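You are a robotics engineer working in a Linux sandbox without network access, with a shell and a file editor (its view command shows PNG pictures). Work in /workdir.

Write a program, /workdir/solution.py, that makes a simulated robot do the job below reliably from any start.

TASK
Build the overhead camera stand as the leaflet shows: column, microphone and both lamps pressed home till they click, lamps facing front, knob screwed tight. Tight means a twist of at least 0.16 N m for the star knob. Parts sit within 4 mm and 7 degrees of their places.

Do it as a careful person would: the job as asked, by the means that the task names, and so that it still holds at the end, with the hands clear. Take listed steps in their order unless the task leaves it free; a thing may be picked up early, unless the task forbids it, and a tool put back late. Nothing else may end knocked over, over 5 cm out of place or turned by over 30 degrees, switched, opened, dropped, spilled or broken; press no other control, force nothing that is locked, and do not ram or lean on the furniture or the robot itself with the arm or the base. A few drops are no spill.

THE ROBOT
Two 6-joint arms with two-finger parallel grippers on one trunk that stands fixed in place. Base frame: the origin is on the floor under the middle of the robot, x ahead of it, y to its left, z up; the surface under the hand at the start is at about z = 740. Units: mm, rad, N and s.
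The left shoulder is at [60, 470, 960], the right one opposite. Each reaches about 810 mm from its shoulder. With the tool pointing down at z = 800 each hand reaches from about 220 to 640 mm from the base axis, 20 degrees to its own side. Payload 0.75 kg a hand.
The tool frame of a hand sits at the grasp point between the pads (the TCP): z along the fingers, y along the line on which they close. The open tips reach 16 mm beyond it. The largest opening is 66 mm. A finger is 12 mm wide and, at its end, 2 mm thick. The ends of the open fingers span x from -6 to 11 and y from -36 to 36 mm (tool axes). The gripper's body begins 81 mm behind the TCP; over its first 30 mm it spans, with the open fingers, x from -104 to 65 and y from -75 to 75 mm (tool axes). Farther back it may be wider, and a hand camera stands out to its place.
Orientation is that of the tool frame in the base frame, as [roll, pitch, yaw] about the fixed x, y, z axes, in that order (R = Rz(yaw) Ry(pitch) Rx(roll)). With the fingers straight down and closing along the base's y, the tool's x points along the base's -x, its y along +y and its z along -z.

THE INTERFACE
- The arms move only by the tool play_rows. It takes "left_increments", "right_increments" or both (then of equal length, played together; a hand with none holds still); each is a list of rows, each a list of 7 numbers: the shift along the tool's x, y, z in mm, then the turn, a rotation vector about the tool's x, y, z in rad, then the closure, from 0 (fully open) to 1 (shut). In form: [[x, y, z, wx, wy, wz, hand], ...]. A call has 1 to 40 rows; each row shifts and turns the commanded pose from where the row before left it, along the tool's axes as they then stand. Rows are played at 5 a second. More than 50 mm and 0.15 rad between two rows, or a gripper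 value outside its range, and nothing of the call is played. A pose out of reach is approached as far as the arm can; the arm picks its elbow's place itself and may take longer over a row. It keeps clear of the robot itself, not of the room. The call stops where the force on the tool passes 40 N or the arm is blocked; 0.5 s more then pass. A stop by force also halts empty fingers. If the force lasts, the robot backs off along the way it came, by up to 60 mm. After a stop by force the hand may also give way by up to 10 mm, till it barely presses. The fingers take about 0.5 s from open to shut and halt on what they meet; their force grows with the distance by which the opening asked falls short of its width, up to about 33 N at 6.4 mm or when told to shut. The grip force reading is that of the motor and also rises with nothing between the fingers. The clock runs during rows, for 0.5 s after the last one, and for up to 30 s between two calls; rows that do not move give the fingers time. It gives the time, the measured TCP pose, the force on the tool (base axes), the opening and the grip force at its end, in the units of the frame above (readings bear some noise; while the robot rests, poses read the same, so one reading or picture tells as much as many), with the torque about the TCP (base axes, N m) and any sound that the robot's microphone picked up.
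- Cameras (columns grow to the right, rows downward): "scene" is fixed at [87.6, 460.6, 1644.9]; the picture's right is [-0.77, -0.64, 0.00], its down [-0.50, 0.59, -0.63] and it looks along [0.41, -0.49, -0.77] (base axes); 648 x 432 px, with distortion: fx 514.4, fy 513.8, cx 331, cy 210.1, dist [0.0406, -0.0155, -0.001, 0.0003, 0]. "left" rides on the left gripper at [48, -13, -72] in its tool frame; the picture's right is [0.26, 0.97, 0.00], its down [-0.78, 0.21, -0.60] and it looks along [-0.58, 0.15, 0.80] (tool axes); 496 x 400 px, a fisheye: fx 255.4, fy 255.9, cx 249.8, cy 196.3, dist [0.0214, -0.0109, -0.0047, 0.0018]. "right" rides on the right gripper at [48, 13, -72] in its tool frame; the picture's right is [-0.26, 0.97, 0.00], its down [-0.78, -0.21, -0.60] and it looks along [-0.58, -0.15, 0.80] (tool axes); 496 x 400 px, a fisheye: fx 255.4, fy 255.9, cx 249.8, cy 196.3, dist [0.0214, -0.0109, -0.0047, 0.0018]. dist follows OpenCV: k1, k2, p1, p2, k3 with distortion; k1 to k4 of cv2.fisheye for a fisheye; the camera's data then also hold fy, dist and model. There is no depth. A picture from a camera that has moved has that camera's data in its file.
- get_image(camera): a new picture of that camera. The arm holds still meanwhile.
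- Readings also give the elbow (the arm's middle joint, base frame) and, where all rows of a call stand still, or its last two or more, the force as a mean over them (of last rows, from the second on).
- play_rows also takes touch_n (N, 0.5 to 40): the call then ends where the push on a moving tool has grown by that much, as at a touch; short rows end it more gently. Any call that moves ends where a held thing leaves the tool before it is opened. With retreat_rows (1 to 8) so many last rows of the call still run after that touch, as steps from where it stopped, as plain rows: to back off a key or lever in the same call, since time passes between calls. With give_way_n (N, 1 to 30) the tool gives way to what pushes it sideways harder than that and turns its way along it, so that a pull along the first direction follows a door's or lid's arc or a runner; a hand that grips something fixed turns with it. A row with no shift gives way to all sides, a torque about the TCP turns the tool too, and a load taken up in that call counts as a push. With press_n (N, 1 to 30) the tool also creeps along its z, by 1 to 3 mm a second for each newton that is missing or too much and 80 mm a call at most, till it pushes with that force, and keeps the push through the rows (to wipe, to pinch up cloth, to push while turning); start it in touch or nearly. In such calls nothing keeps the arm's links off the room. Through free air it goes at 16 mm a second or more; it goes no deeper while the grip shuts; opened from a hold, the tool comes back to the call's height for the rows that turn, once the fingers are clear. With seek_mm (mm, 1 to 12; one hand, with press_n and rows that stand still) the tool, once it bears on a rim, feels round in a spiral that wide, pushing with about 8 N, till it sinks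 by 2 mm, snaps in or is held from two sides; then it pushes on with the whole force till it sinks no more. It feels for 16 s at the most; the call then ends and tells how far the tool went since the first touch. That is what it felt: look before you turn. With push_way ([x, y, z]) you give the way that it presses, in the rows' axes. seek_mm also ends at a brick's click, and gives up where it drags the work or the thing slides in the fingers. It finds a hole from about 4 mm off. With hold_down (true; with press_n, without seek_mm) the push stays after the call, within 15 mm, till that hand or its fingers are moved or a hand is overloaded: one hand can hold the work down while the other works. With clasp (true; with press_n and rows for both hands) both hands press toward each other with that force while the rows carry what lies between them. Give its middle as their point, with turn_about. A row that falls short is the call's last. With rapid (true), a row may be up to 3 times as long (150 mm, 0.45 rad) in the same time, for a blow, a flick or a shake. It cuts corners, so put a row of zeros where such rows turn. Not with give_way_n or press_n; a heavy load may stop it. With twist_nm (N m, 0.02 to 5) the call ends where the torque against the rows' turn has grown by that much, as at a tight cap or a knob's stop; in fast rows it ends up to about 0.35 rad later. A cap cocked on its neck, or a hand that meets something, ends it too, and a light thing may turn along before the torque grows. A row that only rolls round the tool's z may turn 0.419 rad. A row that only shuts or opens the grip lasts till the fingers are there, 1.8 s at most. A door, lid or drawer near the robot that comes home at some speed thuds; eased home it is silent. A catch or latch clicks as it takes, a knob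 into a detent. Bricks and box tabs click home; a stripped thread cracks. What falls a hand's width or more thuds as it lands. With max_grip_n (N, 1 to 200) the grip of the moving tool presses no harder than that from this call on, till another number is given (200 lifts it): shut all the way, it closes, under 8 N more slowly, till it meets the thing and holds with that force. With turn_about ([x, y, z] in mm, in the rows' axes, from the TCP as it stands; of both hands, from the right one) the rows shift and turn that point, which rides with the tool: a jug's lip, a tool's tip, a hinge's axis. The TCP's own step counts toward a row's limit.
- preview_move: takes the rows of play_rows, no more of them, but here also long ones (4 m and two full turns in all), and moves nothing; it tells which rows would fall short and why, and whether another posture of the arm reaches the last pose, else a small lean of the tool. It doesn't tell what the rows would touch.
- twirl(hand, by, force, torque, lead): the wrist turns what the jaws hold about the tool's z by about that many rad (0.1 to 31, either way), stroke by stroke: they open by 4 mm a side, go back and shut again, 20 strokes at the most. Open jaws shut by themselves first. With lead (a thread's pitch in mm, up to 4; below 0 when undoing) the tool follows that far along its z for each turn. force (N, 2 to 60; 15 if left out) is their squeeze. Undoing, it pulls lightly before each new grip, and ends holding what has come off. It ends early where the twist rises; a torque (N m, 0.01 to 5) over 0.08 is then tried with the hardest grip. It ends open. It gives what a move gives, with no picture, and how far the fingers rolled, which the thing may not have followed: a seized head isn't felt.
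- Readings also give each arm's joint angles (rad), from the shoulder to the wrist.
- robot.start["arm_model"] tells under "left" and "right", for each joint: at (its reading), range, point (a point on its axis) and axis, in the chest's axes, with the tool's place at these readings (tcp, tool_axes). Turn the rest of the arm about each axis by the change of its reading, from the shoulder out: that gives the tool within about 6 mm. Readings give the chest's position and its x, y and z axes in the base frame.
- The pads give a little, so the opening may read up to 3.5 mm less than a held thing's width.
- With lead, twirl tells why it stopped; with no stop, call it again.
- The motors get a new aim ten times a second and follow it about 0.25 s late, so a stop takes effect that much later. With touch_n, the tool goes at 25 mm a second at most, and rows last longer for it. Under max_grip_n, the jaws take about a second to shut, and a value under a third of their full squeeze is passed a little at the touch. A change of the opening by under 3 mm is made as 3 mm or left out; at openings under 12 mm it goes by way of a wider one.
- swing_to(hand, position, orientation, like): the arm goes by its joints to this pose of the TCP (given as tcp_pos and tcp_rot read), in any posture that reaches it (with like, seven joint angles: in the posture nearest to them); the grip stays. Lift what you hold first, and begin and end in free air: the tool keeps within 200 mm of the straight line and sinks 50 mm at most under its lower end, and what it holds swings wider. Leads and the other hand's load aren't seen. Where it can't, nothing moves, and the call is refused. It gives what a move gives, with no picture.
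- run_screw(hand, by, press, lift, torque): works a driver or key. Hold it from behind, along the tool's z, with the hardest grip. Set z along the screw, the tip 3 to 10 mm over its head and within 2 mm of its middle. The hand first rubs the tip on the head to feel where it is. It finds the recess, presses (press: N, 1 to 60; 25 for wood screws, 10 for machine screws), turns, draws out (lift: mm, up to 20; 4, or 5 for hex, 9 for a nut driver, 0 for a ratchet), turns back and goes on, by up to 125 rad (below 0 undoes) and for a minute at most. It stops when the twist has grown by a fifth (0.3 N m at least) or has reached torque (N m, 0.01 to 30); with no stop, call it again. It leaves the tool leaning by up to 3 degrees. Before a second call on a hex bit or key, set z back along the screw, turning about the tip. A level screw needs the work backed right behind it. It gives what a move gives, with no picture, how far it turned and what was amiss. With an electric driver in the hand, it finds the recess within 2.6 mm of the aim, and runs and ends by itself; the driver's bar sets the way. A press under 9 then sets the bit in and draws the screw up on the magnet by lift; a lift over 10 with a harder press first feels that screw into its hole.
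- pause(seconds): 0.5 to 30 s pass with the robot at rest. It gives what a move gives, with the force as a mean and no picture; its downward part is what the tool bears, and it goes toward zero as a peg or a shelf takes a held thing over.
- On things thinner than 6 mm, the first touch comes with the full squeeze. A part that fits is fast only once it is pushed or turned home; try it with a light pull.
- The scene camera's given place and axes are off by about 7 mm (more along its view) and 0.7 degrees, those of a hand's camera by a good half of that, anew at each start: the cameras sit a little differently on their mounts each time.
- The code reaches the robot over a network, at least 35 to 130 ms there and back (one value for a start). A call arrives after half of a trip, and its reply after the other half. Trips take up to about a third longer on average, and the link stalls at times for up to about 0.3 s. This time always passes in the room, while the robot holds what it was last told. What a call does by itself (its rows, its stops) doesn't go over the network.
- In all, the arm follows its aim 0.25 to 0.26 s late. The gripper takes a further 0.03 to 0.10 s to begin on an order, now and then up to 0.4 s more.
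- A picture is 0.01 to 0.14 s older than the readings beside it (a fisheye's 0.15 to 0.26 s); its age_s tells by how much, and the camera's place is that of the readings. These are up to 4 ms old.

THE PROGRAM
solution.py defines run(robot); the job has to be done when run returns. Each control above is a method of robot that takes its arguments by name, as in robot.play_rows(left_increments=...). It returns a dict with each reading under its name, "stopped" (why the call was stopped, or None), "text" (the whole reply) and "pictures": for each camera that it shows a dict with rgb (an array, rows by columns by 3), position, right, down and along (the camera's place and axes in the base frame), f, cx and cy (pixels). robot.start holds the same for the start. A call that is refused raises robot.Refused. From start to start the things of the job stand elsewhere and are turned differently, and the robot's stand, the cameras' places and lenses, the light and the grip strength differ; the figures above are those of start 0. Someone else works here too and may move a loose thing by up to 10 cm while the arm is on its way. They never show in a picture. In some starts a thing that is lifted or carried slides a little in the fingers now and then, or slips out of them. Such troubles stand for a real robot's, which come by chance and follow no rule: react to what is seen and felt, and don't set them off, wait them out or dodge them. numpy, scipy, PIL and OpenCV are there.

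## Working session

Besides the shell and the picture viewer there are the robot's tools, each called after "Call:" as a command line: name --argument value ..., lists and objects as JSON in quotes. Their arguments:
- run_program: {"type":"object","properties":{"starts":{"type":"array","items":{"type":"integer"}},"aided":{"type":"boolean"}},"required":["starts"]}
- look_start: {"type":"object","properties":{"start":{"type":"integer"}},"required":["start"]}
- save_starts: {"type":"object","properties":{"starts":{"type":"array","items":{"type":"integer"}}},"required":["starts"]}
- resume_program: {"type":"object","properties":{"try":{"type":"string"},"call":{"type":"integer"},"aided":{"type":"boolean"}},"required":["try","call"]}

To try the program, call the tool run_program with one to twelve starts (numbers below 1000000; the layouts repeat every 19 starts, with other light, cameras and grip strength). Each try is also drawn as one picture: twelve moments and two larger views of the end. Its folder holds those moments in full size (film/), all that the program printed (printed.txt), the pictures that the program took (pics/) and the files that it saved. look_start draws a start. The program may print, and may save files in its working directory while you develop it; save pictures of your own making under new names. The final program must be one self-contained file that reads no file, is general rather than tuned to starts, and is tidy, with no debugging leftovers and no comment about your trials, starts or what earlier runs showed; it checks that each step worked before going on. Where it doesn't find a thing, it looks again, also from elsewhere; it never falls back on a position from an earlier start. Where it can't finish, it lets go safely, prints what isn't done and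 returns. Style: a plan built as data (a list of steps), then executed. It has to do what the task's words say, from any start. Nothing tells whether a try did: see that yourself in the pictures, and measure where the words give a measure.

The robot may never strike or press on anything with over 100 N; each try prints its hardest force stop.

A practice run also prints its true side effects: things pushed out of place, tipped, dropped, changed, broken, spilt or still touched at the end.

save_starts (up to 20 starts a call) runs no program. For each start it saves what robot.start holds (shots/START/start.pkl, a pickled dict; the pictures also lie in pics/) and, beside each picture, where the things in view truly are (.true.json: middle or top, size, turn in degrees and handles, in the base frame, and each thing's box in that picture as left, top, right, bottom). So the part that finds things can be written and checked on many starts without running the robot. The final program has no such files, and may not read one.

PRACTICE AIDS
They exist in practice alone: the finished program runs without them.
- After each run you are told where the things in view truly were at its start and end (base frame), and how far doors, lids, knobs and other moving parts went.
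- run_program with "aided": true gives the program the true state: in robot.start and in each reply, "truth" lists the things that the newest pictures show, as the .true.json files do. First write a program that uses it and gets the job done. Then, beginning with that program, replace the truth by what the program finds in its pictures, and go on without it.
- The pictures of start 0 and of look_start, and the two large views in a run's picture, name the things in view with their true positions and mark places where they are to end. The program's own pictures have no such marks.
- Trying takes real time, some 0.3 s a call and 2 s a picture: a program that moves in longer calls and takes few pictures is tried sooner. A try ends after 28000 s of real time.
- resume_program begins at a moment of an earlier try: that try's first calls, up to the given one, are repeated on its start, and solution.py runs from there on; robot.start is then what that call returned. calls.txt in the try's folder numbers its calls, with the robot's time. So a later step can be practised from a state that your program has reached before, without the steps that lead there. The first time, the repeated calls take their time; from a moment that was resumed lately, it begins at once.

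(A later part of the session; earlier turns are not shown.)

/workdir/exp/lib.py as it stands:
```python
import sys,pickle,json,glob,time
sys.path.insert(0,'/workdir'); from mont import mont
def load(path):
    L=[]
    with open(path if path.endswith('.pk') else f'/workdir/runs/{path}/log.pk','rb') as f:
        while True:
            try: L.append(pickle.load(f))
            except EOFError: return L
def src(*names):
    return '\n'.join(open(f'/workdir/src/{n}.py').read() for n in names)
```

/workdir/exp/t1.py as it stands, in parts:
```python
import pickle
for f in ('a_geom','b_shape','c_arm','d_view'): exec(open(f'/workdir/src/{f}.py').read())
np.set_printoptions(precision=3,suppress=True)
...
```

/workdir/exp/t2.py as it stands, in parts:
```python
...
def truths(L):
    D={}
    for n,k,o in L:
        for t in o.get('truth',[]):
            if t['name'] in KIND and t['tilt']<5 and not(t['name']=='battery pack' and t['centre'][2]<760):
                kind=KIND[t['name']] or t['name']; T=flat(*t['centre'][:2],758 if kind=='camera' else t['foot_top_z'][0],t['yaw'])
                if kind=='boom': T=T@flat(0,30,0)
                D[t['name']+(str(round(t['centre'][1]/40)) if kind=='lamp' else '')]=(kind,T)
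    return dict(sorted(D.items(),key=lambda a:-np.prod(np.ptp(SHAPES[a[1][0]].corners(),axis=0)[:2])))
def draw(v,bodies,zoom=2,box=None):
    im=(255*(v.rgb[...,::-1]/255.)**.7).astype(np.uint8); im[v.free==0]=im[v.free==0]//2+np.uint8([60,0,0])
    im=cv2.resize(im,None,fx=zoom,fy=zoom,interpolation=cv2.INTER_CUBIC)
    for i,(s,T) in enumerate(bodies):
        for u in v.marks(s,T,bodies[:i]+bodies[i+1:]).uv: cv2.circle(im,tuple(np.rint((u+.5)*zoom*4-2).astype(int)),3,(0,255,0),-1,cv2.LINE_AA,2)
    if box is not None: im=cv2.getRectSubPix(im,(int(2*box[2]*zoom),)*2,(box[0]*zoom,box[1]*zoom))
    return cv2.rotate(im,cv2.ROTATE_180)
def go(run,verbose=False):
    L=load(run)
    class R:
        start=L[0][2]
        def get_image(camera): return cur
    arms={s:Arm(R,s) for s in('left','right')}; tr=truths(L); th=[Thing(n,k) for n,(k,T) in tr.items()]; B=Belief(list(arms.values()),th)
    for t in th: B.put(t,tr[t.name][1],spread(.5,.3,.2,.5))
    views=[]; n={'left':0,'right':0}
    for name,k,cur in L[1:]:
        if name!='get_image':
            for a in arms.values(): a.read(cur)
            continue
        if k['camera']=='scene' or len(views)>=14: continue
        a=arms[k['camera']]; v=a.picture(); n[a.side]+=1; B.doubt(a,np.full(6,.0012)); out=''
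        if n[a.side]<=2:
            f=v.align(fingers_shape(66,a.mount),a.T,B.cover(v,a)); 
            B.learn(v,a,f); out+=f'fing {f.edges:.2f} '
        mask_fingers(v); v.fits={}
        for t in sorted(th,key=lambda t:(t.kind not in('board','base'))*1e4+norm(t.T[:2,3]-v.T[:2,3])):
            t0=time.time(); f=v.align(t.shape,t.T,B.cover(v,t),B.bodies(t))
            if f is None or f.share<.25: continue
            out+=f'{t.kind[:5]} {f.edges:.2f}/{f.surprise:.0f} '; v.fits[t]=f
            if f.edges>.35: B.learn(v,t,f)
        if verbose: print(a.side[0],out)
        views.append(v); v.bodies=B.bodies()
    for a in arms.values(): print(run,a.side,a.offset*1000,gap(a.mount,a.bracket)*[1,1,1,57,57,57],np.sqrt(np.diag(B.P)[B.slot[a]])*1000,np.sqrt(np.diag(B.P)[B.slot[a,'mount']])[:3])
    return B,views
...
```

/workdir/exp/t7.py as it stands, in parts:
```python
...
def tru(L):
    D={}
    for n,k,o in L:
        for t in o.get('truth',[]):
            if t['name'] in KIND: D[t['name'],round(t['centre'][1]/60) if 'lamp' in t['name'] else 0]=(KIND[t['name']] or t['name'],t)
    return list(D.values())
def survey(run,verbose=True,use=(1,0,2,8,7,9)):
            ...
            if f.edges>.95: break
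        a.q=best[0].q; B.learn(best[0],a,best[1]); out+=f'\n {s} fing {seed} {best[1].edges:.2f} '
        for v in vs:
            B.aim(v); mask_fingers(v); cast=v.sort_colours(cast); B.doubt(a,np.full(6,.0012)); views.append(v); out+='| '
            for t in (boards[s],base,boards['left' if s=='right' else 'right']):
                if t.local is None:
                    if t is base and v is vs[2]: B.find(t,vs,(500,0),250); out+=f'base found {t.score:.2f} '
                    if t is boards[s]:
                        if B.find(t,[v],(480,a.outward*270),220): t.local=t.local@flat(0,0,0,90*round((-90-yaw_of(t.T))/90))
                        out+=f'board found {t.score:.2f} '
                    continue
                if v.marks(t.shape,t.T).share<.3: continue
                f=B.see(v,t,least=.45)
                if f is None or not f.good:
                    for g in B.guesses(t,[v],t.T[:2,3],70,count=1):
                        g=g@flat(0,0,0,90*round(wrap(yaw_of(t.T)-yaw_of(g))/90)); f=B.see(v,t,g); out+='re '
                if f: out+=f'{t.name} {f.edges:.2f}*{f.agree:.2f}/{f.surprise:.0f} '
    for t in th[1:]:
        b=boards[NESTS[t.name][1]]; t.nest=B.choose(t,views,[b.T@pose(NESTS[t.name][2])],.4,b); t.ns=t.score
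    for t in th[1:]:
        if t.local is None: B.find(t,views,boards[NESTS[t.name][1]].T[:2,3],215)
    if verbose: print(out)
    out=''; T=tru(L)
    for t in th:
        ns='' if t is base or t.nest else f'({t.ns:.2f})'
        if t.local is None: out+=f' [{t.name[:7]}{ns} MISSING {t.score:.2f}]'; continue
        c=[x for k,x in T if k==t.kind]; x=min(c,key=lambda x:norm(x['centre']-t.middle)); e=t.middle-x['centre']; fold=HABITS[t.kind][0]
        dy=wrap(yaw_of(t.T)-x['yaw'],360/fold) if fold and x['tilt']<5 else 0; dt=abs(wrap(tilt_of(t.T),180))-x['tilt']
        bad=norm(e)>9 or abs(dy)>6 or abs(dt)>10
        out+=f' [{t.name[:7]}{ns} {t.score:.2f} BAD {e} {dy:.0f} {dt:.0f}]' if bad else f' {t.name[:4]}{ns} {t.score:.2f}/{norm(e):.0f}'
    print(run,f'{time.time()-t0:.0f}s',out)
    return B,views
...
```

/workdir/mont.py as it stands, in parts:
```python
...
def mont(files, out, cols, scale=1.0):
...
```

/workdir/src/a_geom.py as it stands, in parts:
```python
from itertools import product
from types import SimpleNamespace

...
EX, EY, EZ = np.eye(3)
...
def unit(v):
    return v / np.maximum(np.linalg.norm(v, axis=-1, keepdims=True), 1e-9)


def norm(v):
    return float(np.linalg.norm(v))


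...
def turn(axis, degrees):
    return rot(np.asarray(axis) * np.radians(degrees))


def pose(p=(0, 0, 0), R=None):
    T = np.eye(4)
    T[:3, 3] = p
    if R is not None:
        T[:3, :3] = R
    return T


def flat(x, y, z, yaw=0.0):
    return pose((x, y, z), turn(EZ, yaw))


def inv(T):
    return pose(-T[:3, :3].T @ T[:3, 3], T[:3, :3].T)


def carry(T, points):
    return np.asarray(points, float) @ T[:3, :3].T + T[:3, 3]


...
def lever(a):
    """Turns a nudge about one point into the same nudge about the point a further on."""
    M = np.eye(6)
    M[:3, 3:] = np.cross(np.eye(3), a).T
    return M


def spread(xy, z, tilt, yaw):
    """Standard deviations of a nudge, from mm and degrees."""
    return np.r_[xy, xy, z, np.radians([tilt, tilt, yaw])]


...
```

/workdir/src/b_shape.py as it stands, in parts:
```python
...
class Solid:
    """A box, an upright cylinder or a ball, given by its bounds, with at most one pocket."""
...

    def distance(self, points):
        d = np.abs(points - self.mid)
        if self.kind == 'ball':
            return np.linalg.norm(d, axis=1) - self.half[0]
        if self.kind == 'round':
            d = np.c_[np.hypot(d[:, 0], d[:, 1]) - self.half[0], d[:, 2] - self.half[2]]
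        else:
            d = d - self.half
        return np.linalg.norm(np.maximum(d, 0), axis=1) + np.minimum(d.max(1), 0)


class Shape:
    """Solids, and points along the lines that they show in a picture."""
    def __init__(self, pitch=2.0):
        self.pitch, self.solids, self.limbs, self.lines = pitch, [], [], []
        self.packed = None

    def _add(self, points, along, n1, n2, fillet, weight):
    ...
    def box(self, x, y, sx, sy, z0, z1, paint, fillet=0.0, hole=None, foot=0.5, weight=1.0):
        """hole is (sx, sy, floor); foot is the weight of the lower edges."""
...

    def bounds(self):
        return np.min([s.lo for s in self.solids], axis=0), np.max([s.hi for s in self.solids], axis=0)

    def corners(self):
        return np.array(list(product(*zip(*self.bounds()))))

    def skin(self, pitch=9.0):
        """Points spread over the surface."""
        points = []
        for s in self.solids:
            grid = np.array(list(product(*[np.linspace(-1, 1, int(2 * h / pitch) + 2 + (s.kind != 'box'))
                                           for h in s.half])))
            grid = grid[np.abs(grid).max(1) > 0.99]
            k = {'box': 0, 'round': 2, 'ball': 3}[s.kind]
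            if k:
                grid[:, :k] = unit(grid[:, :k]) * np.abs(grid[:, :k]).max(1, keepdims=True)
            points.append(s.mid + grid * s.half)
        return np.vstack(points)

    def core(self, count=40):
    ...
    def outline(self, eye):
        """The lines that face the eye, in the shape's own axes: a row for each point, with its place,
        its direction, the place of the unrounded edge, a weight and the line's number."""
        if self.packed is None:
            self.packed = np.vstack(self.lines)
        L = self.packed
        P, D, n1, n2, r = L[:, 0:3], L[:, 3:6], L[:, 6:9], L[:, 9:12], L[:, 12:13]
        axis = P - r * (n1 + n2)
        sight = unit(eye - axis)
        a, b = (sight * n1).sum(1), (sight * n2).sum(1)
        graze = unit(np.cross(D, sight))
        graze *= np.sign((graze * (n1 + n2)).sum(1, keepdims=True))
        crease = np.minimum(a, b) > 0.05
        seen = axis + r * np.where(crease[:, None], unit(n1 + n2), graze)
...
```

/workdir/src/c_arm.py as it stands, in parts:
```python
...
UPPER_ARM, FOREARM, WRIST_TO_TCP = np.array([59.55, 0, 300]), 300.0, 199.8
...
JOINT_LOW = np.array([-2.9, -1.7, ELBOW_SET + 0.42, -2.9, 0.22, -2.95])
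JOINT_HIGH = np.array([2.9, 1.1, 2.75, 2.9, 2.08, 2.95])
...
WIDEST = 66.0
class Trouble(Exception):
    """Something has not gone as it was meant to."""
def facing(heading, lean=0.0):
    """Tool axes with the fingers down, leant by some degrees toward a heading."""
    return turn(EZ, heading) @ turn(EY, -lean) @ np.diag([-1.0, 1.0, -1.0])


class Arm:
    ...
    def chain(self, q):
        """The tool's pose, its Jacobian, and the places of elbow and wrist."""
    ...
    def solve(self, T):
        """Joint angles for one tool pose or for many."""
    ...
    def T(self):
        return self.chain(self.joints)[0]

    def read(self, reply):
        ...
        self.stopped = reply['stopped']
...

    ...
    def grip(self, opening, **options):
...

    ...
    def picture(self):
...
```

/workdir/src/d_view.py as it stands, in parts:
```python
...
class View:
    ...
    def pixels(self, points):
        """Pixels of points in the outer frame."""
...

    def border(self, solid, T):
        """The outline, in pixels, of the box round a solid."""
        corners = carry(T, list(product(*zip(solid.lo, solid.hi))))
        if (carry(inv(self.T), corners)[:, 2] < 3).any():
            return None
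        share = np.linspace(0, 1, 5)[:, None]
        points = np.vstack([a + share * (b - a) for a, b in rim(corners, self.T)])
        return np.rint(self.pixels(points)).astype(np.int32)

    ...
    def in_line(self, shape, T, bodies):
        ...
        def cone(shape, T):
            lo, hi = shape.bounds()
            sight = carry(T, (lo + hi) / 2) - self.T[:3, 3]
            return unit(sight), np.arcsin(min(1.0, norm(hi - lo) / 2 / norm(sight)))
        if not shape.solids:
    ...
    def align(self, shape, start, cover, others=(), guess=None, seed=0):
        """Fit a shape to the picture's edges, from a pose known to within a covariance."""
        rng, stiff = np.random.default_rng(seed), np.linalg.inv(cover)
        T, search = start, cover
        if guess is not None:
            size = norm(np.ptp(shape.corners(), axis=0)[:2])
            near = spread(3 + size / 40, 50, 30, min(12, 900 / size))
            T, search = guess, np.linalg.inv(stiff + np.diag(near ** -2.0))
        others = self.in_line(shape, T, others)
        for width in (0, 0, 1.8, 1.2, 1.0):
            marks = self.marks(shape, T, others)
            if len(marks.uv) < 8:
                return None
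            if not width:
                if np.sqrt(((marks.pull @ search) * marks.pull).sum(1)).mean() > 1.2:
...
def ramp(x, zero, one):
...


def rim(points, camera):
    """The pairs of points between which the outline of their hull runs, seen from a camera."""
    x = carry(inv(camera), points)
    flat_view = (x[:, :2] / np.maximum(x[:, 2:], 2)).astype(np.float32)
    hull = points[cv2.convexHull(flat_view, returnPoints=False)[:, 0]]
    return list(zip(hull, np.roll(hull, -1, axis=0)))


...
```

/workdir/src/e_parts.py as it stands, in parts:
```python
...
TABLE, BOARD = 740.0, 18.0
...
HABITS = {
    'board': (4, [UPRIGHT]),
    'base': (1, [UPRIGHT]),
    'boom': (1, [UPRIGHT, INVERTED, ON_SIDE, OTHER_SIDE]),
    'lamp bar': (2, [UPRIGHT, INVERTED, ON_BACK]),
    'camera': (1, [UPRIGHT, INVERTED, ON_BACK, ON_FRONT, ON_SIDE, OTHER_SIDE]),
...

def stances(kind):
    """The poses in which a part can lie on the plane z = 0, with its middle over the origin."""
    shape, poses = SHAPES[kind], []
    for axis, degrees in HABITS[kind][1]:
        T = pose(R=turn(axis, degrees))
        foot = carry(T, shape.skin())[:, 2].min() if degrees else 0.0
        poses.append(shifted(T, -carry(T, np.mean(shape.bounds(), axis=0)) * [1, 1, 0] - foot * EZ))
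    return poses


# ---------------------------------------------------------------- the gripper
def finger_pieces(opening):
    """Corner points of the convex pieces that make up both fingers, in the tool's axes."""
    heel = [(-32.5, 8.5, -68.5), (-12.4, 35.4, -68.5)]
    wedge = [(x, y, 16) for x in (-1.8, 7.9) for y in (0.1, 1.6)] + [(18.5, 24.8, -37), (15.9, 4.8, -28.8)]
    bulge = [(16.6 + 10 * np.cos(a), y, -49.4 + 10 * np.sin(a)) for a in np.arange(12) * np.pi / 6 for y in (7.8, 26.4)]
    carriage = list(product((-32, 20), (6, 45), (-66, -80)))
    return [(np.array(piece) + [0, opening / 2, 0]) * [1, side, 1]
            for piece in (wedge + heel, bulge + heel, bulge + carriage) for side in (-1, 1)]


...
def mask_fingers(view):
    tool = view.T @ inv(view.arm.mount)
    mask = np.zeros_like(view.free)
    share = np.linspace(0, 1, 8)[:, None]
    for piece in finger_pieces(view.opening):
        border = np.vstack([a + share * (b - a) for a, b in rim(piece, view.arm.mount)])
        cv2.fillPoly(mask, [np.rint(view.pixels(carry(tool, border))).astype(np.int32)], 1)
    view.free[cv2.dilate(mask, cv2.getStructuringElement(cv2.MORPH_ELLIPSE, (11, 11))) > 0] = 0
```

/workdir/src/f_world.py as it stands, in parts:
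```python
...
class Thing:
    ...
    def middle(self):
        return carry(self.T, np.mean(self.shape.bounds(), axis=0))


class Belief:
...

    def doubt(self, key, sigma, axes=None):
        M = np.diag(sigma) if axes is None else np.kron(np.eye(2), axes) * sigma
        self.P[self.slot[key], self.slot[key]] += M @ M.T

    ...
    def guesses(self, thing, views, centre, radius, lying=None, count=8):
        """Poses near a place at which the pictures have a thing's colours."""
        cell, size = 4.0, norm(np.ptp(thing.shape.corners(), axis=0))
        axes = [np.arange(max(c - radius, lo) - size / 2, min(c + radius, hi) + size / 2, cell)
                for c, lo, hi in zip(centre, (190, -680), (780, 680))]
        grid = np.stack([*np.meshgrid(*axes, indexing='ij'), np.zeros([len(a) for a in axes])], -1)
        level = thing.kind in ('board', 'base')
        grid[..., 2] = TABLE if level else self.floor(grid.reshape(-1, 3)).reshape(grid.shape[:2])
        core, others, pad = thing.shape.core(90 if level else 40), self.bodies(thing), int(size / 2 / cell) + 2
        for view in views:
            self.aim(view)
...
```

View /workdir/tmp/a.png

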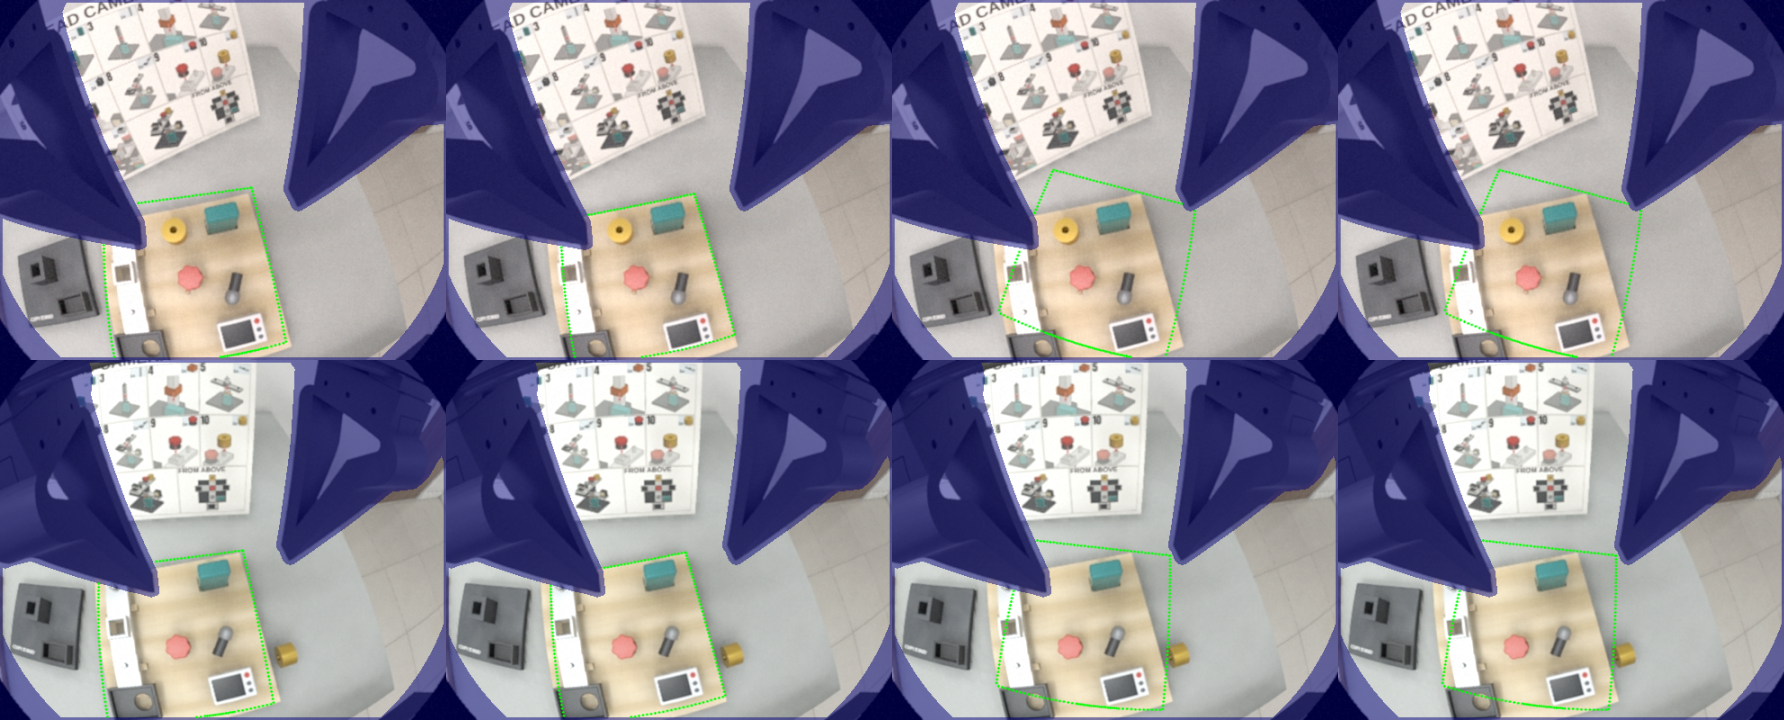

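```bash
cd /workdir/exp && cat > t9.py <<'E'
from t2 import *
B,views=go('008_start0')
L=load('008_start0')
class R:
    start=L[0][2]
    def get_image(camera): return cur
la,ra=B.arms; la.robot=ra.robot=R
s=Shape()
for lo,hi in [((-32,-75,-100),(22,75,-81)),((-35,-35,-225),(30,35,-100)),((-104,-24,-140),(-35,24,-93)),((33,-4,-100),(65,30,-64))]:
    s.box((lo[0]+hi[0])/2,(lo[1]+hi[1])/2,hi[0]-lo[0],hi[1]-lo[1],lo[2],hi[2],None,foot=1)
ims=[]; pics=[i for i,(n,k,o) in enumerate(L) if n=='get_image' and k['camera']=='left'][-4:]
for i,(name,k,cur) in enumerate(L):
    if name!='get_image':
        for a in B.arms: a.read(cur)
    elif i in pics:
        v=la.picture(); u=v.pixels(carry(ra.T,(0,0,-90))); v.rgb=(255*(v.rgb/255.)**.7).astype(np.uint8)
        ims.append(draw(v,[(s,ra.T)],2.5,(u[0],u[1],95)))
for i in (11,12,4,5): ims.append(cv2.resize(draw(views[i],[],1),(475,383)))
mont(ims,'../tmp/a.png',4)
E
python3 t9.py >/dev/null
```

```text
Traceback (most recent call last):
  File "/workdir/exp/t9.py", line 2, in <module>
    B,views=go('008_start0')
            ~~^^^^^^^^^^^^^^
  File "/workdir/exp/t2.py", line 40, in go
    t0=time.time(); f=v.align(t.shape,t.T,B.cover(v,t),B.bodies(t))
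                      ~~~~~~~^^^^^^^^^^^^^^^^^^^^^^^^^^^^^^^^^^^^^^
  File "<string>", line 709, in align
  File "<string>", line 581, in colours
AttributeError: 'View' object has no attribute 'paints'
```

View /workdir/tmp/a.png

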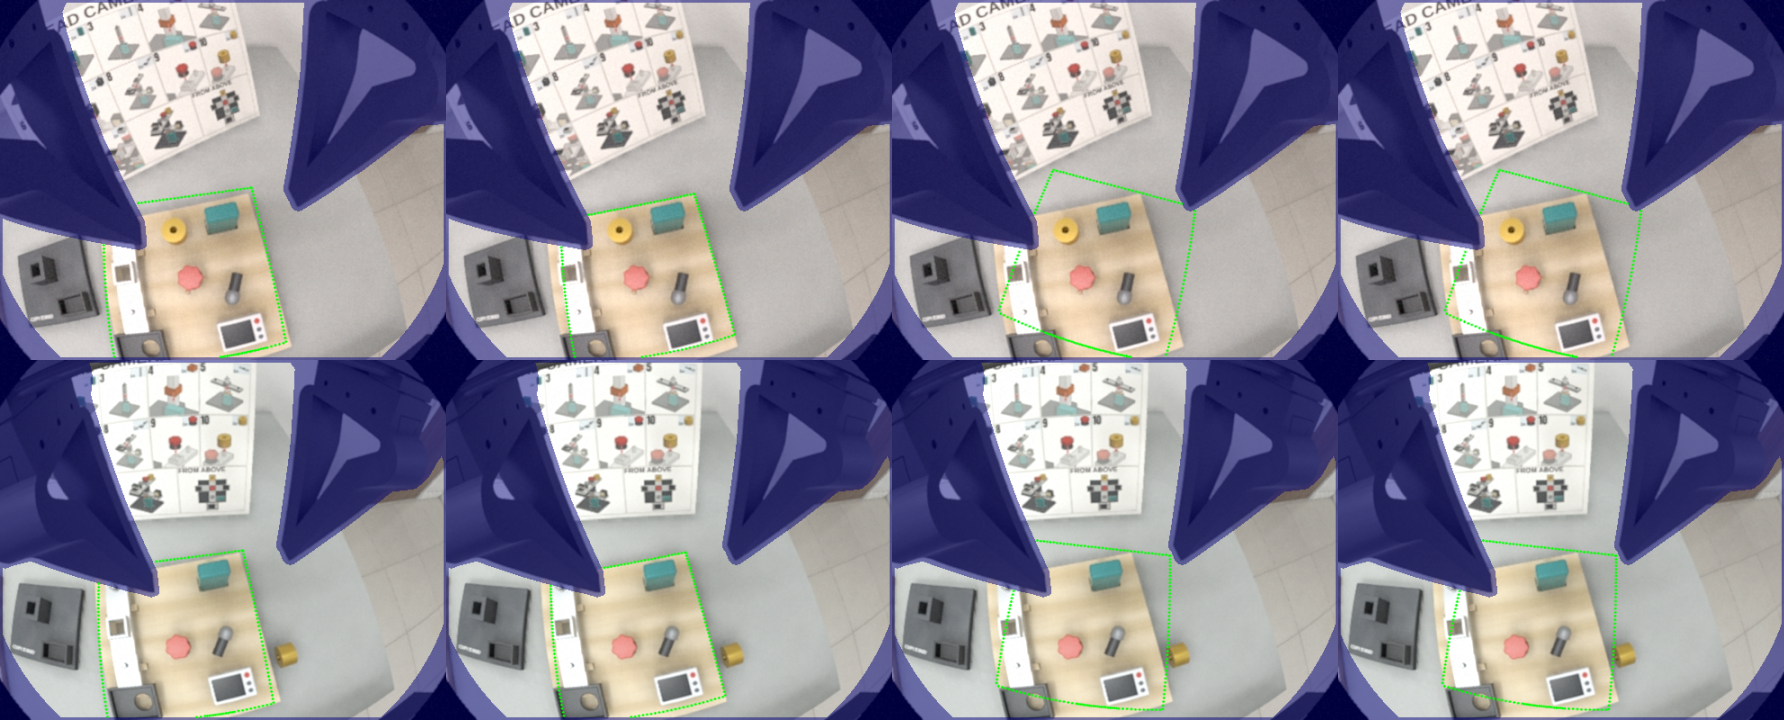

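```bash
cd /workdir/exp && sed -i 's/mask_fingers(v); v.fits={}/mask_fingers(v); v.sort_colours(); v.fits={}/' t2.py && python3 t9.py >/dev/null && echo ok
```

```text
ok
```

View /workdir/tmp/a.png

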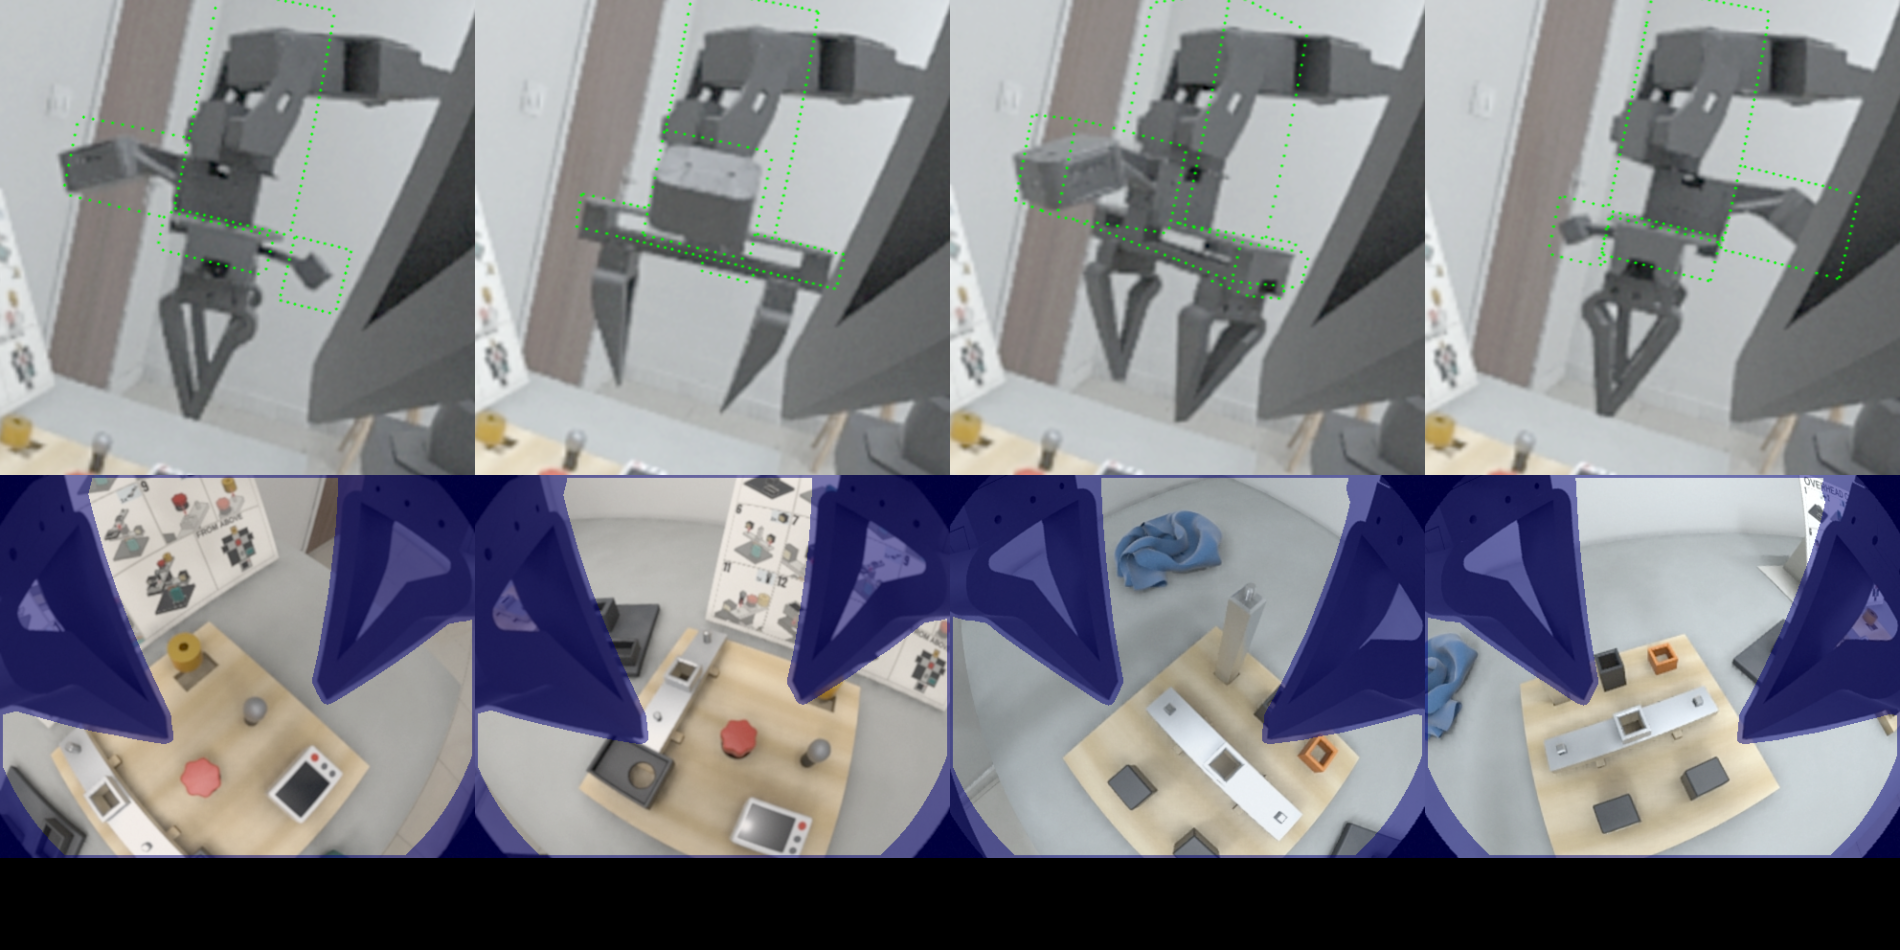

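```bash
cd /workdir && python3 - <<'E'
p='/workdir/src/b_shape.py'; s=open(p).read()
s=s.replace('''    def bounds(self):
        return np.min([s.lo for s in self.solids], axis=0), np.max([s.hi for s in self.solids], axis=0)

    def corners(self):
        return np.array(list(product(*zip(*self.bounds()))))

    def skin(self, pitch=9.0):
        """Points spread over the surface."""
        points = []
        for s in self.solids:
            grid = np.array(list(product(*[np.linspace(-1, 1, int(2 * h / pitch) + 2 + (s.kind != 'box'))
                                           for h in s.half])))
            grid = grid[np.abs(grid).max(1) > 0.99]
            k = {'box': 0, 'round': 2, 'ball': 3}[s.kind]
            if k:
                grid[:, :k] = unit(grid[:, :k]) * np.abs(grid[:, :k]).max(1, keepdims=True)
            points.append(s.mid + grid * s.half)
        return np.vstack(points)
''','''    @cached_property
    def bounds(self):
        return np.array([np.min([s.lo for s in self.solids], axis=0), np.max([s.hi for s in self.solids], axis=0)])

    @cached_property
    def corners(self):
        return np.array(list(product(*self.bounds.T)))

    @cached_property
    def size(self):
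        return norm(self.bounds[1] - self.bounds[0])

    @cached_property
    def skin(self):
        return np.vstack([s.skin(9.0) for s in self.solids])

    @cached_property
    def packed(self):
        return np.vstack(self.lines)
''')
s=s.replace('''        if self.packed is None:
            self.packed = np.vstack(self.lines)
''','').replace('''        self.packed = None
''','')
s=s.replace('''    def distance(self, points):
        d = np.abs(points - self.mid)''','''    def skin(self, pitch):
        """Points spread over the surface."""
        grid = np.array(list(product(*[np.linspace(-1, 1, int(2 * h / pitch) + 2 + (self.kind != 'box'))
                                       for h in self.half])))
        grid = grid[np.abs(grid).max(1) > 0.99]
        k = {'box': 0, 'round': 2, 'ball': 3}[self.kind]
        if k:
            grid[:, :k] = unit(grid[:, :k]) * np.abs(grid[:, :k]).max(1, keepdims=True)
        return self.mid + grid * self.half

    def distance(self, points):
        d = np.abs(points - self.mid)''')
open(p,'w').write(s)
import re
for f in ('d_view','e_parts','f_world'):
    p=f'/workdir/src/{f}.py'; s=open(p).read()
    s=s.replace('norm(np.ptp(thing.shape.corners(), axis=0))','thing.shape.size').replace("            size = norm(np.ptp(shape.corners(), axis=0)[:2])\n","").replace('spread(3 + size / 40, 50, 30, min(12, 900 / size))','spread(3 + shape.size / 60, 50, 30, min(12, 900 / shape.size))')
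    s=s.replace('.corners()','.corners').replace('np.mean(shape.bounds(), axis=0)','shape.bounds.mean(0)').replace('np.mean(self.shape.bounds(), axis=0)','self.shape.bounds.mean(0)').replace('.skin()','.skin')
    s=s.replace('''            lo, hi = shape.bounds()
            sight = carry(T, (lo + hi) / 2) - self.T[:3, 3]
            return unit(sight), np.arcsin(min(1.0, norm(hi - lo) / 2 / norm(sight)))''','''            sight = carry(T, shape.bounds.mean(0)) - self.T[:3, 3]
            return unit(sight), np.arcsin(shape.size / 2 / norm(sight)) if norm(sight) > shape.size / 2 else np.pi''')
    if f=='d_view':
        s=s.replace('''    def border(self''','''    def silhouette(self):
        """A copy that shows only the wood, without the gaps that the parts leave in it."""
        view = copy(self)
        wood = cv2.morphologyEx(self.paints['wood'] * self.free, cv2.MORPH_OPEN, disc(5))
        wood = cv2.morphologyEx(wood, cv2.MORPH_CLOSE, disc(45))
        view.smooth = cv2.GaussianBlur(np.dstack([wood] * 3).astype(np.float32), (0, 0), 1.2)
        view.paints = dict(self.paints, wood=wood)
        return view

    def border(self''')
        s=s.replace('''def rim(points''','''def disc(size):
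    return cv2.getStructuringElement(cv2.MORPH_ELLIPSE, (size, size))


def rim(points''')
    if f=='e_parts':
        s=s.replace("cv2.dilate(mask, cv2.getStructuringElement(cv2.MORPH_ELLIPSE, (11, 11)))","cv2.dilate(mask, disc(9))")
    open(p,'w').write(s)
p='/workdir/src/a_geom.py'; s=open(p).read()
s=s.replace('from itertools import product\n','from collections import namedtuple\nfrom copy import copy\nfrom functools import cached_property, lru_cache\nfrom itertools import product\n')
open(p,'w').write(s)
E
sed -i 's/\.corners()/.corners/' exp/t2.py
sed -i "s/if B.find(t,\[v\],(480,a.outward\*270),220): t.local=/if B.find(t,[v.silhouette()],(480,a.outward*270),220): B.doubt(a,np.full(6,.006)); B.doubt(t,spread(3,0,0,1)); B.see(v,t); t.local=/" exp/t7.py
python3 - <<'E'
p='/workdir/exp/t7.py'; s=open(p).read()
s=s.replace("    out=''; T=tru(L)\n","    out=''; T=tru(L); e0=np.median([t.middle-min([x for k,x in T if k==t.kind],key=lambda x:norm(x['centre']-t.middle))['centre'] for t in th if t.local is not None],axis=0)\n").replace("e=t.middle-x['centre'];","e=t.middle-x['centre']-e0;").replace('norm(e)>9','norm(e)>6')
open(p,'w').write(s)
E
cd exp && python3 t7.py | grep '^008' | cut -c1-420
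```

```text
008_start0 3s  base 0.59/1 boom 0.57/3 lamp 0.71/1 came 0.67/3 colu 0.49/1 left 0.75/1 righ 0.80/0 [battery(0.00) 0.43 BAD [ 1.7 -7.8  2.2] 47 0] knob 0.69/3 coun(0.00) 0.69/3 shor 0.56/2 long 0.58/0 micr 0.51/3
008_start10 5s  base 0.59/0 boom 0.58/2 lamp 0.59/1 came 0.74/1 colu 0.54/1 left 0.63/1 righ 0.66/1 batt(0.00) 0.81/0 knob 0.71/1 coun(0.00) 0.61/2 shor 0.56/1 long 0.57/2 micr(0.05) 0.76/1
008_start17 4s  base 0.62/0 boom 0.60/3 lamp 0.74/1 came 0.69/3 colu 0.47/2 left 0.73/1 righ 0.78/1 batt 0.63/3 knob(0.04) 0.70/2 coun 0.79/2 shor 0.65/1 long 0.52/1 micr(0.08) 0.57/3
008_start18 5s  base 0.60/0 boom 0.62/1 lamp 0.74/2 came 0.80/1 colu 0.52/2 left 0.75/2 righ 0.80/1 batt(0.00) 0.75/1 knob 0.74/1 coun(0.00) 0.85/2 shor(0.00) 0.61/2 long 0.67/2 micr 0.64/1
008_start22 5s  base 0.61/0 boom 0.67/2 lamp 0.73/2 came 0.83/3 colu 0.42/3 left 0.65/3 righ 0.74/2 batt(0.00) 0.78/4 knob 0.76/3 coun(0.00) 0.80/4 shor 0.58/2 long(0.00) 0.43/6 micr 0.63/4
008_start26 4s  base 0.50/1 boom 0.67/1 lamp 0.76/1 came 0.73/1 colu 0.56/1 left 0.68/1 righ 0.71/1 batt 0.65/1 knob 0.72/1 coun(0.00) 0.75/3 shor 0.60/0 long 0.66/1 micr(0.02) 0.68/2
008_start28 5s  base 0.72/1 boom 0.66/2 lamp 0.76/1 came 0.71/1 colu 0.45/1 left 0.75/1 righ 0.70/0 batt 0.61/1 knob 0.74/0 coun(0.00) 0.45/2 shor 0.63/1 long 0.70/1 micr(0.04) 0.55/0
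008_start33 4s  base 0.66/0 boom 0.62/2 lamp 0.64/3 came 0.65/4 colu 0.55/4 left 0.73/4 righ 0.69/3 batt(0.00) 0.67/5 knob 0.74/2 coun(0.14) 0.81/2 shor 0.57/3 long 0.61/4 micr(0.05) 0.71/5
008_start4 5s  base 0.60/1 boom 0.60/0 lamp 0.73/2 came 0.73/2 colu 0.45/2 left 0.68/2 righ 0.75/1 batt 0.69/2 knob 0.73/2 coun(0.00) 0.58/3 shor 0.54/2 long 0.48/2 micr(0.01) 0.53/3
008_start8 5s  base 0.68/0 boom 0.60/2 lamp 0.77/2 came 0.72/2 colu 0.54/2 left 0.71/2 righ 0.72/2 batt 0.66/2 knob 0.72/1 coun(0.00) 0.59/2 shor(0.00) 0.70/4 long 0.71/2 micr(0.05) 0.67/1
```

```bash
cd /workdir && python3 - <<'E'
p='/workdir/src/e_parts.py'; s=open(p).read()
s=s.replace('''

def stances(kind):''','''
# Where a part is gripped, best first: the axes along which the fingers may close ('r' for any way across a
# round part), its width there, and the middle of the grip.
GRIPS = {
    'base': [('xy', 39.6, (0, 20, 36))],
    'battery': [('y', 22, (0, 0, 56)), ('x', 44, (0, 0, 56))],
    'column': [('xy', 20, (0, 0, 100)), ('xy', 20, (0, 0, 125))],
    'short spacer': [('xy', 29.6, (0, 0, 12)), ('xy', 29.6, (0, 0, 15))],
    'long spacer': [('xy', 29.6, (0, 0, 26)), ('xy', 29.6, (0, 0, 31))],
    'lamp bar': [('y', 36, (0, 0, 7)), ('x', 31, (0, 0, 22))],
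    'boom': [('x', 36, (0, 0, 7)), ('y', 31, (0, 0, 22))],
    'lamp': [('x', 36, (0, 0, 22)), ('y', 28, (0, 0, 22))],
    'knob': [('r', 33.5, (0, 0, 20))],
    'counterweight': [('r', 35.8, (0, 0, 13)), ('r', 35.8, (0, 0, 16))],
    'microphone': [('r', 15.4, (0, 0, 12)), ('r', 22.4, (0, 0, 34.3))],
    'camera': [('y', 42, (0, 0, 22)), ('y', 42, (0, 0, 15))],
}
REVERSIBLE = ('battery', 'short spacer', 'long spacer', 'counterweight')


def twins(kind):
    """The turns about its upright axis that leave a part looking the same."""
    fold = HABITS[kind][0] or 24
    return [flat(0, 0, 0, 360 * i / fold) for i in range(fold)]


def stances(kind):''')
s=s.replace('''def finger_pieces(opening):''','''PAD, TIP = np.array([3.0, 0, 9]), np.array([3.0, 0, 16])


@lru_cache(64)
def hand_points(opening, outward):
    """Points on the hand, in the tool's axes."""
    fingers = [(x, side * (opening / 2 + y), 16 - d) for d in (0, 4, 9, 15, 22, 30, 39, 49, 60, 71, 83, 95)
               for x in np.linspace(-2.5 - min(0.36 * d, 29.5), 8.5 + min(0.28 * d, 18.5), 3)
               for y in np.linspace(0, 2 + min(0.42 * d, 36), 3) for side in (-1, 1)]
    blocks = [((-32, -75, -100), (22, 75, -81), 9), ((-38, -35, -225), (30, 35, -100), 16),
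              ((-104, -26, -140), (-35, 26, -93), 12), ((38, -13 * outward - 12, -92), (65, -13 * outward + 12, -66), 10)]
    return np.vstack([fingers, *[Solid('box', lo, hi).skin(pitch) for lo, hi, pitch in blocks]])


def finger_pieces(opening):''')
open(p,'w').write(s)

p='/workdir/src/f_world.py'; s=open(p).read()
s=s.replace('''    def doubt(self, key, sigma, axes=None):
        M = np.diag(sigma) if axes is None else np.kron(np.eye(2), axes) * sigma
''','''    def doubt(self, key, sigma, pivot=None):
        """Add to the uncertainty; a pivot is the point of a thing about which it may have turned."""
        M = np.diag(sigma) if pivot is None else lever(-key.local[:3, :3] @ pivot) * sigma
''')
open(p,'w').write(s)
E
cat > src/g_plan.py <<'E'
# ---------------------------------------------------------------- planning
STAND_OFF, LIFT, WRIST_REACH = 45.0, 32.0, 588.0
LEAFLET_SLOPE = 0.4


def backed(T, distance):
    """Tool poses drawn back along the fingers."""
    return T @ pose((0, 0, -distance))


def raised(T, height):
    return pose((0, 0, height)) @ T


def strain(arm, *poses):
    """How awkward the worst of some tool poses is for an arm; inf where one is out of reach."""
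    costs = []
    for T in poses:
        q = arm.solve(T)
        room, lean = arm.room(q), np.arccos(np.clip(-T[..., 2, 2], -1, 1))
        cost = 1.6 * lean ** 2 + 1.5 * ramp(room, 0.3, 0) ** 2 + 0.1 * q[..., 5] ** 2 + 0.1 * q[..., 3] ** 2
        costs.append(np.where(room < 0, np.inf, cost + 0.8 * np.maximum(T[..., 2, 0], 0)))
    return np.max(costs, axis=0)


def holds(kind, T):
    """The ways of gripping a part that lies at T, each with the tool's pose in the part's axes."""
    up, found = T[2, :3], []
    for rank, (axes, width, centre) in enumerate(GRIPS[kind]):
        if axes != 'r':
            across = [sign * {'x': EX, 'y': EY}[axis] for axis in axes for sign in (-1, 1)]
        elif abs(up[2]) > 0.97:
            across = [twin[:3, 0] for twin in twins(kind)]
        else:
            across = [sign * unit(np.cross(EZ, up)) for sign in (-1, 1)]
        for y in [y for y in across if abs(y @ up) < 0.72]:
            for lean in np.arange(-64, 65, 8):
                z = turn(y, lean) @ unit((up @ y) * y - up)
                R = np.c_[np.cross(y, z), y, z]
                found.append(SimpleNamespace(tool=pose(centre - R @ PAD, R), width=width, centre=np.array(centre),
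                                             round=axes == 'r', cost=0.35 * rank))
    return found


class Planner(Belief):
    """Finds grips and ways that keep the hand clear of what is known to be on the bench."""

    leaflet = np.inf

    def clearance(self, points, bodies):
        """How far some points keep from the table, the leaflet and these bodies, up to 40 mm."""
        x, y, z = points.T
        ahead = np.maximum(self.leaflet + LEAFLET_SLOPE * (z - TABLE) - x, y - 150)
        least = min(40.0, z.min() - TABLE, ahead.min())
        for shape, T in bodies:
            local = carry(inv(T), points)
            near = ((local > shape.bounds[0] - least) & (local < shape.bounds[1] + least)).all(1)
            if near.any():
                least = min(least, shape.distance(local[near]).min())
        return least

    def room(self, arm, opening, poses, bodies):
        """The hand's clearance in these poses; its body is given a wider berth than its fingers."""
        points = hand_points(round(opening), arm.outward)
        parts = ((points[points[:, 2] > -45], 0.0), (points[points[:, 2] <= -45], 3.0))
        return min(self.clearance(np.vstack([carry(T, part) for T in poses]), bodies) - berth for part, berth in parts)

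    def way(self, arm, goal):
        """Joint angles that take the hand, and what it holds, up, across and down to a pose."""
        start, bodies = arm.T, self.bodies(arm.load)
        points = hand_points(round(arm.width), arm.outward)[::2]
        if arm.load:
            points = np.vstack([points, carry(arm.load.local, arm.load.shape.skin)])

        def climb(T, level):
            poses = np.array([raised(T, h) for h in np.linspace(0, max(level - T[2, 3], 0), 6)])
            wrist = poses[:, :3, 3] - WRIST_TO_TCP * T[:3, 2] - arm.shoulder
            reach = max(WRIST_REACH, norm(wrist[0]))
            over = np.linalg.norm(wrist[:, :2], axis=1) - np.sqrt(np.maximum(reach ** 2 - wrist[:, 2] ** 2, 0))
            poses[:, :2, 3] -= np.maximum(over, 0)[:, None] * unit(wrist[:, :2])
            return np.clip(arm.solve(poses), JOINT_LOW + arm.offset - 0.1, JOINT_HIGH + arm.offset + 0.05)

        def least(path):
            return min(self.clearance(carry(arm.chain(q)[0], points), bodies) for q in path)

        best, low = None, min(start[2, 3], goal[2, 3])
        for level in np.arange(low, max(low + 1, 1110), 30):
            up, down = climb(start, level), climb(goal, level)[::-1]
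            across = np.linspace(up[-1], down[0], int(np.abs(down[0] - up[-1]).max() / 0.04) + 3)
            merit = min(least(across[1:-1]) / 22, least([*up[1:], *down[:-1]]) / 5)
            if best is None or merit > best[0] + 0.02:
                best = merit, np.vstack([up, across, down])
            if merit >= 1:
                break
        if best[0] < 0:
            raise Trouble('there is no clear way')
        path = best[1]
        places = np.array([arm.chain(q)[0][:3, 3] for q in path])
        steps = np.maximum(np.abs(np.diff(path, axis=0)).max(1) / 0.085,
                           np.linalg.norm(np.diff(places, axis=0), axis=1) / (22 if arm.load else 30))
        way = np.r_[0, np.cumsum(steps + 1e-6)]
        shares = (1 - np.cos(np.linspace(0, np.pi, int(1.2 * way[-1]) + 3)[1:])) / 2
        return np.stack([np.interp(shares * way[-1], way, joint) for joint in path.T], 1)

    def viewpoint(self, point, distance, arms, unlike=()):
        """An arm and a pose from which its camera sees a point well, and otherwise than from some poses."""
        turns = np.array([facing(heading, lean) for heading in range(-150, 151, 15) for lean in range(-20, 51, 10)])
        options = []
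        for arm, extra in product(arms, (0, 50, 100)):
            sight = arm.mount[:3, 3] + (distance + extra) * unit(np.array([16, 0, 32]) - arm.mount[:3, 3])
            poses = np.array([pose(point - R @ sight, R) for R in turns])
            cost = strain(arm, poses) + extra / 70 + 0.15 * np.abs(arm.solve(poses) - arm.joints).sum(1)
            for T in unlike:
                cost += 3 * ramp(unit(poses[:, :3, 3] - point) @ unit(T[:3, 3] - point), 0.8, 1.0)
            options += [(c, arm, T) for c, T in zip(cost, poses) if np.isfinite(c)]
        for _, arm, T in sorted(options, key=lambda option: option[0]):
            if self.room(arm, WIDEST, [T], self.bodies()) > 25:
                return arm, T
        return None, None

    def best_pose(self, poses, opening, arms, bodies, rise=0.0):
        """The arm and the pose among some that is easiest to take up, coming from behind or above."""
        options = [(c + 0.03 * np.abs(arm.solve(T) - arm.joints).sum(), arm, T) for arm in arms
                   for c, T in zip(strain(arm, poses, raised(poses, rise)), poses) if np.isfinite(c)]
        best = (np.inf, None, None)
        for cost, arm, T in sorted(options, key=lambda option: option[0])[:150]:
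            if cost < best[0]:
                cost += crowding(self.room(arm, opening, [T, raised(T, rise)], bodies))
                best = min(best, (cost, arm, T), key=lambda option: option[0])
        return best[1:]

    def plan_move(self, part, start, seats, rise, falls=(0,), lift=LIFT):
        """The best arm, grip and seat for taking a part from a pose to one of some seats, or None."""
        others, options = self.bodies(part), []
        flip = pose(2 * part.shape.bounds.mean(0) * EZ, turn(EX, 180))
        for lying in [start, start @ flip][:1 + (part.kind in REVERSIBLE)]:
            ways = holds(part.kind, lying)
            tools = np.array([way.tool for way in ways]).reshape(-1, 4, 4)
            picks, places = lying @ tools, np.array(seats)[:, None] @ tools
            for arm in self.arms:
                q = arm.solve(picks)
                cost = strain(arm, picks, raised(picks, lift), backed(picks, STAND_OFF)) + [way.cost for way in ways]
                cost = cost + 0.03 * np.abs(q - arm.joints).sum(1) + 0.05 * np.abs(arm.solve(places) - q).sum(2)
                cost += 1.3 * strain(arm, places, raised(places, rise), backed(places, 30))
                options += [(cost[i, j], arm, lying, ways[j], seats[i]) for i, j in np.argwhere(np.isfinite(cost))]
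        best, at_pick, tried = None, {}, 0
        for cost, arm, lying, way, seat in sorted(options, key=lambda option: option[0]):
            if tried > 400 or best and cost > best.cost:
                break
            if (arm, id(way)) not in at_pick:
                at_pick[arm, id(way)] = self.rate_pick(arm, part, lying, way, others)
            extra, opening = at_pick[arm, id(way)]
            for fall in falls if extra < np.inf else ():
                seated, tried = raised(seat, fall), tried + 1
                T = seated @ way.tool
                room = self.room(arm, way.width + 9, [T, backed(T, 15), backed(T, 30)], others)
                total = cost + extra + crowding(room) + fall / 25
                if total < (best.cost if best else np.inf):
                    best = SimpleNamespace(cost=total, arm=arm, lying=lying, hold=way, seat=seat, fall=fall,
                                           opening=opening)
                if room > 9:
                    break
        return best

    def rate_pick(self, arm, part, lying, way, others):
        """What it costs to take a part in some way, and how far to open the fingers for it."""
        shut = carry(way.tool, hand_points(round(way.width + 2), arm.outward))
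        if part.shape.distance(shut).min() < 0.2:
            return np.inf, None
        T = lying @ way.tool
        poses = [backed(T, d) for d in (0, 15, 30, STAND_OFF)]
        return min((crowding(self.room(arm, opening, poses, others)) + extra, opening)
                   for opening, extra in ((min(way.width + 16, WIDEST), 0.0), (way.width + 9, 0.4)))

    def free_spots(self, part):
        """Places on the table, within reach, where a part can be put down."""
        boards = [t.T[:2, 3] for t in self.things if t.kind == 'board']
        front, bodies = min(x for x, _ in boards), self.bodies(part)
        grid = [np.array([x, y, TABLE + 41]) for x in np.arange(front - 170, front + 200, 20)
                for y in np.arange(boards[1][1] - 190, boards[0][1] + 190, 20) if x > 260]
        ring = np.array([twin[:3, 0] for twin in twins('knob')]) * part.shape.size / 2
        spots = [p - 41 * EZ for p in grid if self.clearance(np.vstack([p + ring, p]), bodies) > 39]
        return sorted(spots, key=lambda p: norm(p - part.middle))

    def plan_detour(self, part, seats, rise, falls):
        """A first move that puts a part down so that a second can take it to its seat, or None."""
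        spots, best = [], None
        for p in self.free_spots(part):
            if all(norm(p - other) > 110 for other in spots):
                spots.append(p)
        for spot, (number, stance) in product(spots[:6], enumerate(stances(part.kind)[:STEADY[part.kind]])):
            for yaw in range(0, 360, 45) if number or HABITS[part.kind][0] else [0]:
                rest = flat(*spot, yaw) @ stance
                first = self.plan_move(part, part.T, [rest @ twin for twin in twins(part.kind)], 30)
                if first and (not best or first.cost < best.cost):
                    second = self.plan_move(part, first.seat, seats, rise, falls)
                    first.cost += second.cost + 0.5 * (number > 0) if second else np.inf
                    if first.cost < (best.cost if best else np.inf):
                        best = first
        return best


def crowding(room):
    """The cost of having only so much room."""
    return np.inf if room < 1.5 else float(2.5 * ramp(room, 10, 1.5) ** 2)
E
sed -i 's/\[:STEADY\[part.kind\]\]//' src/g_plan.py
```

```text
(no output)
```

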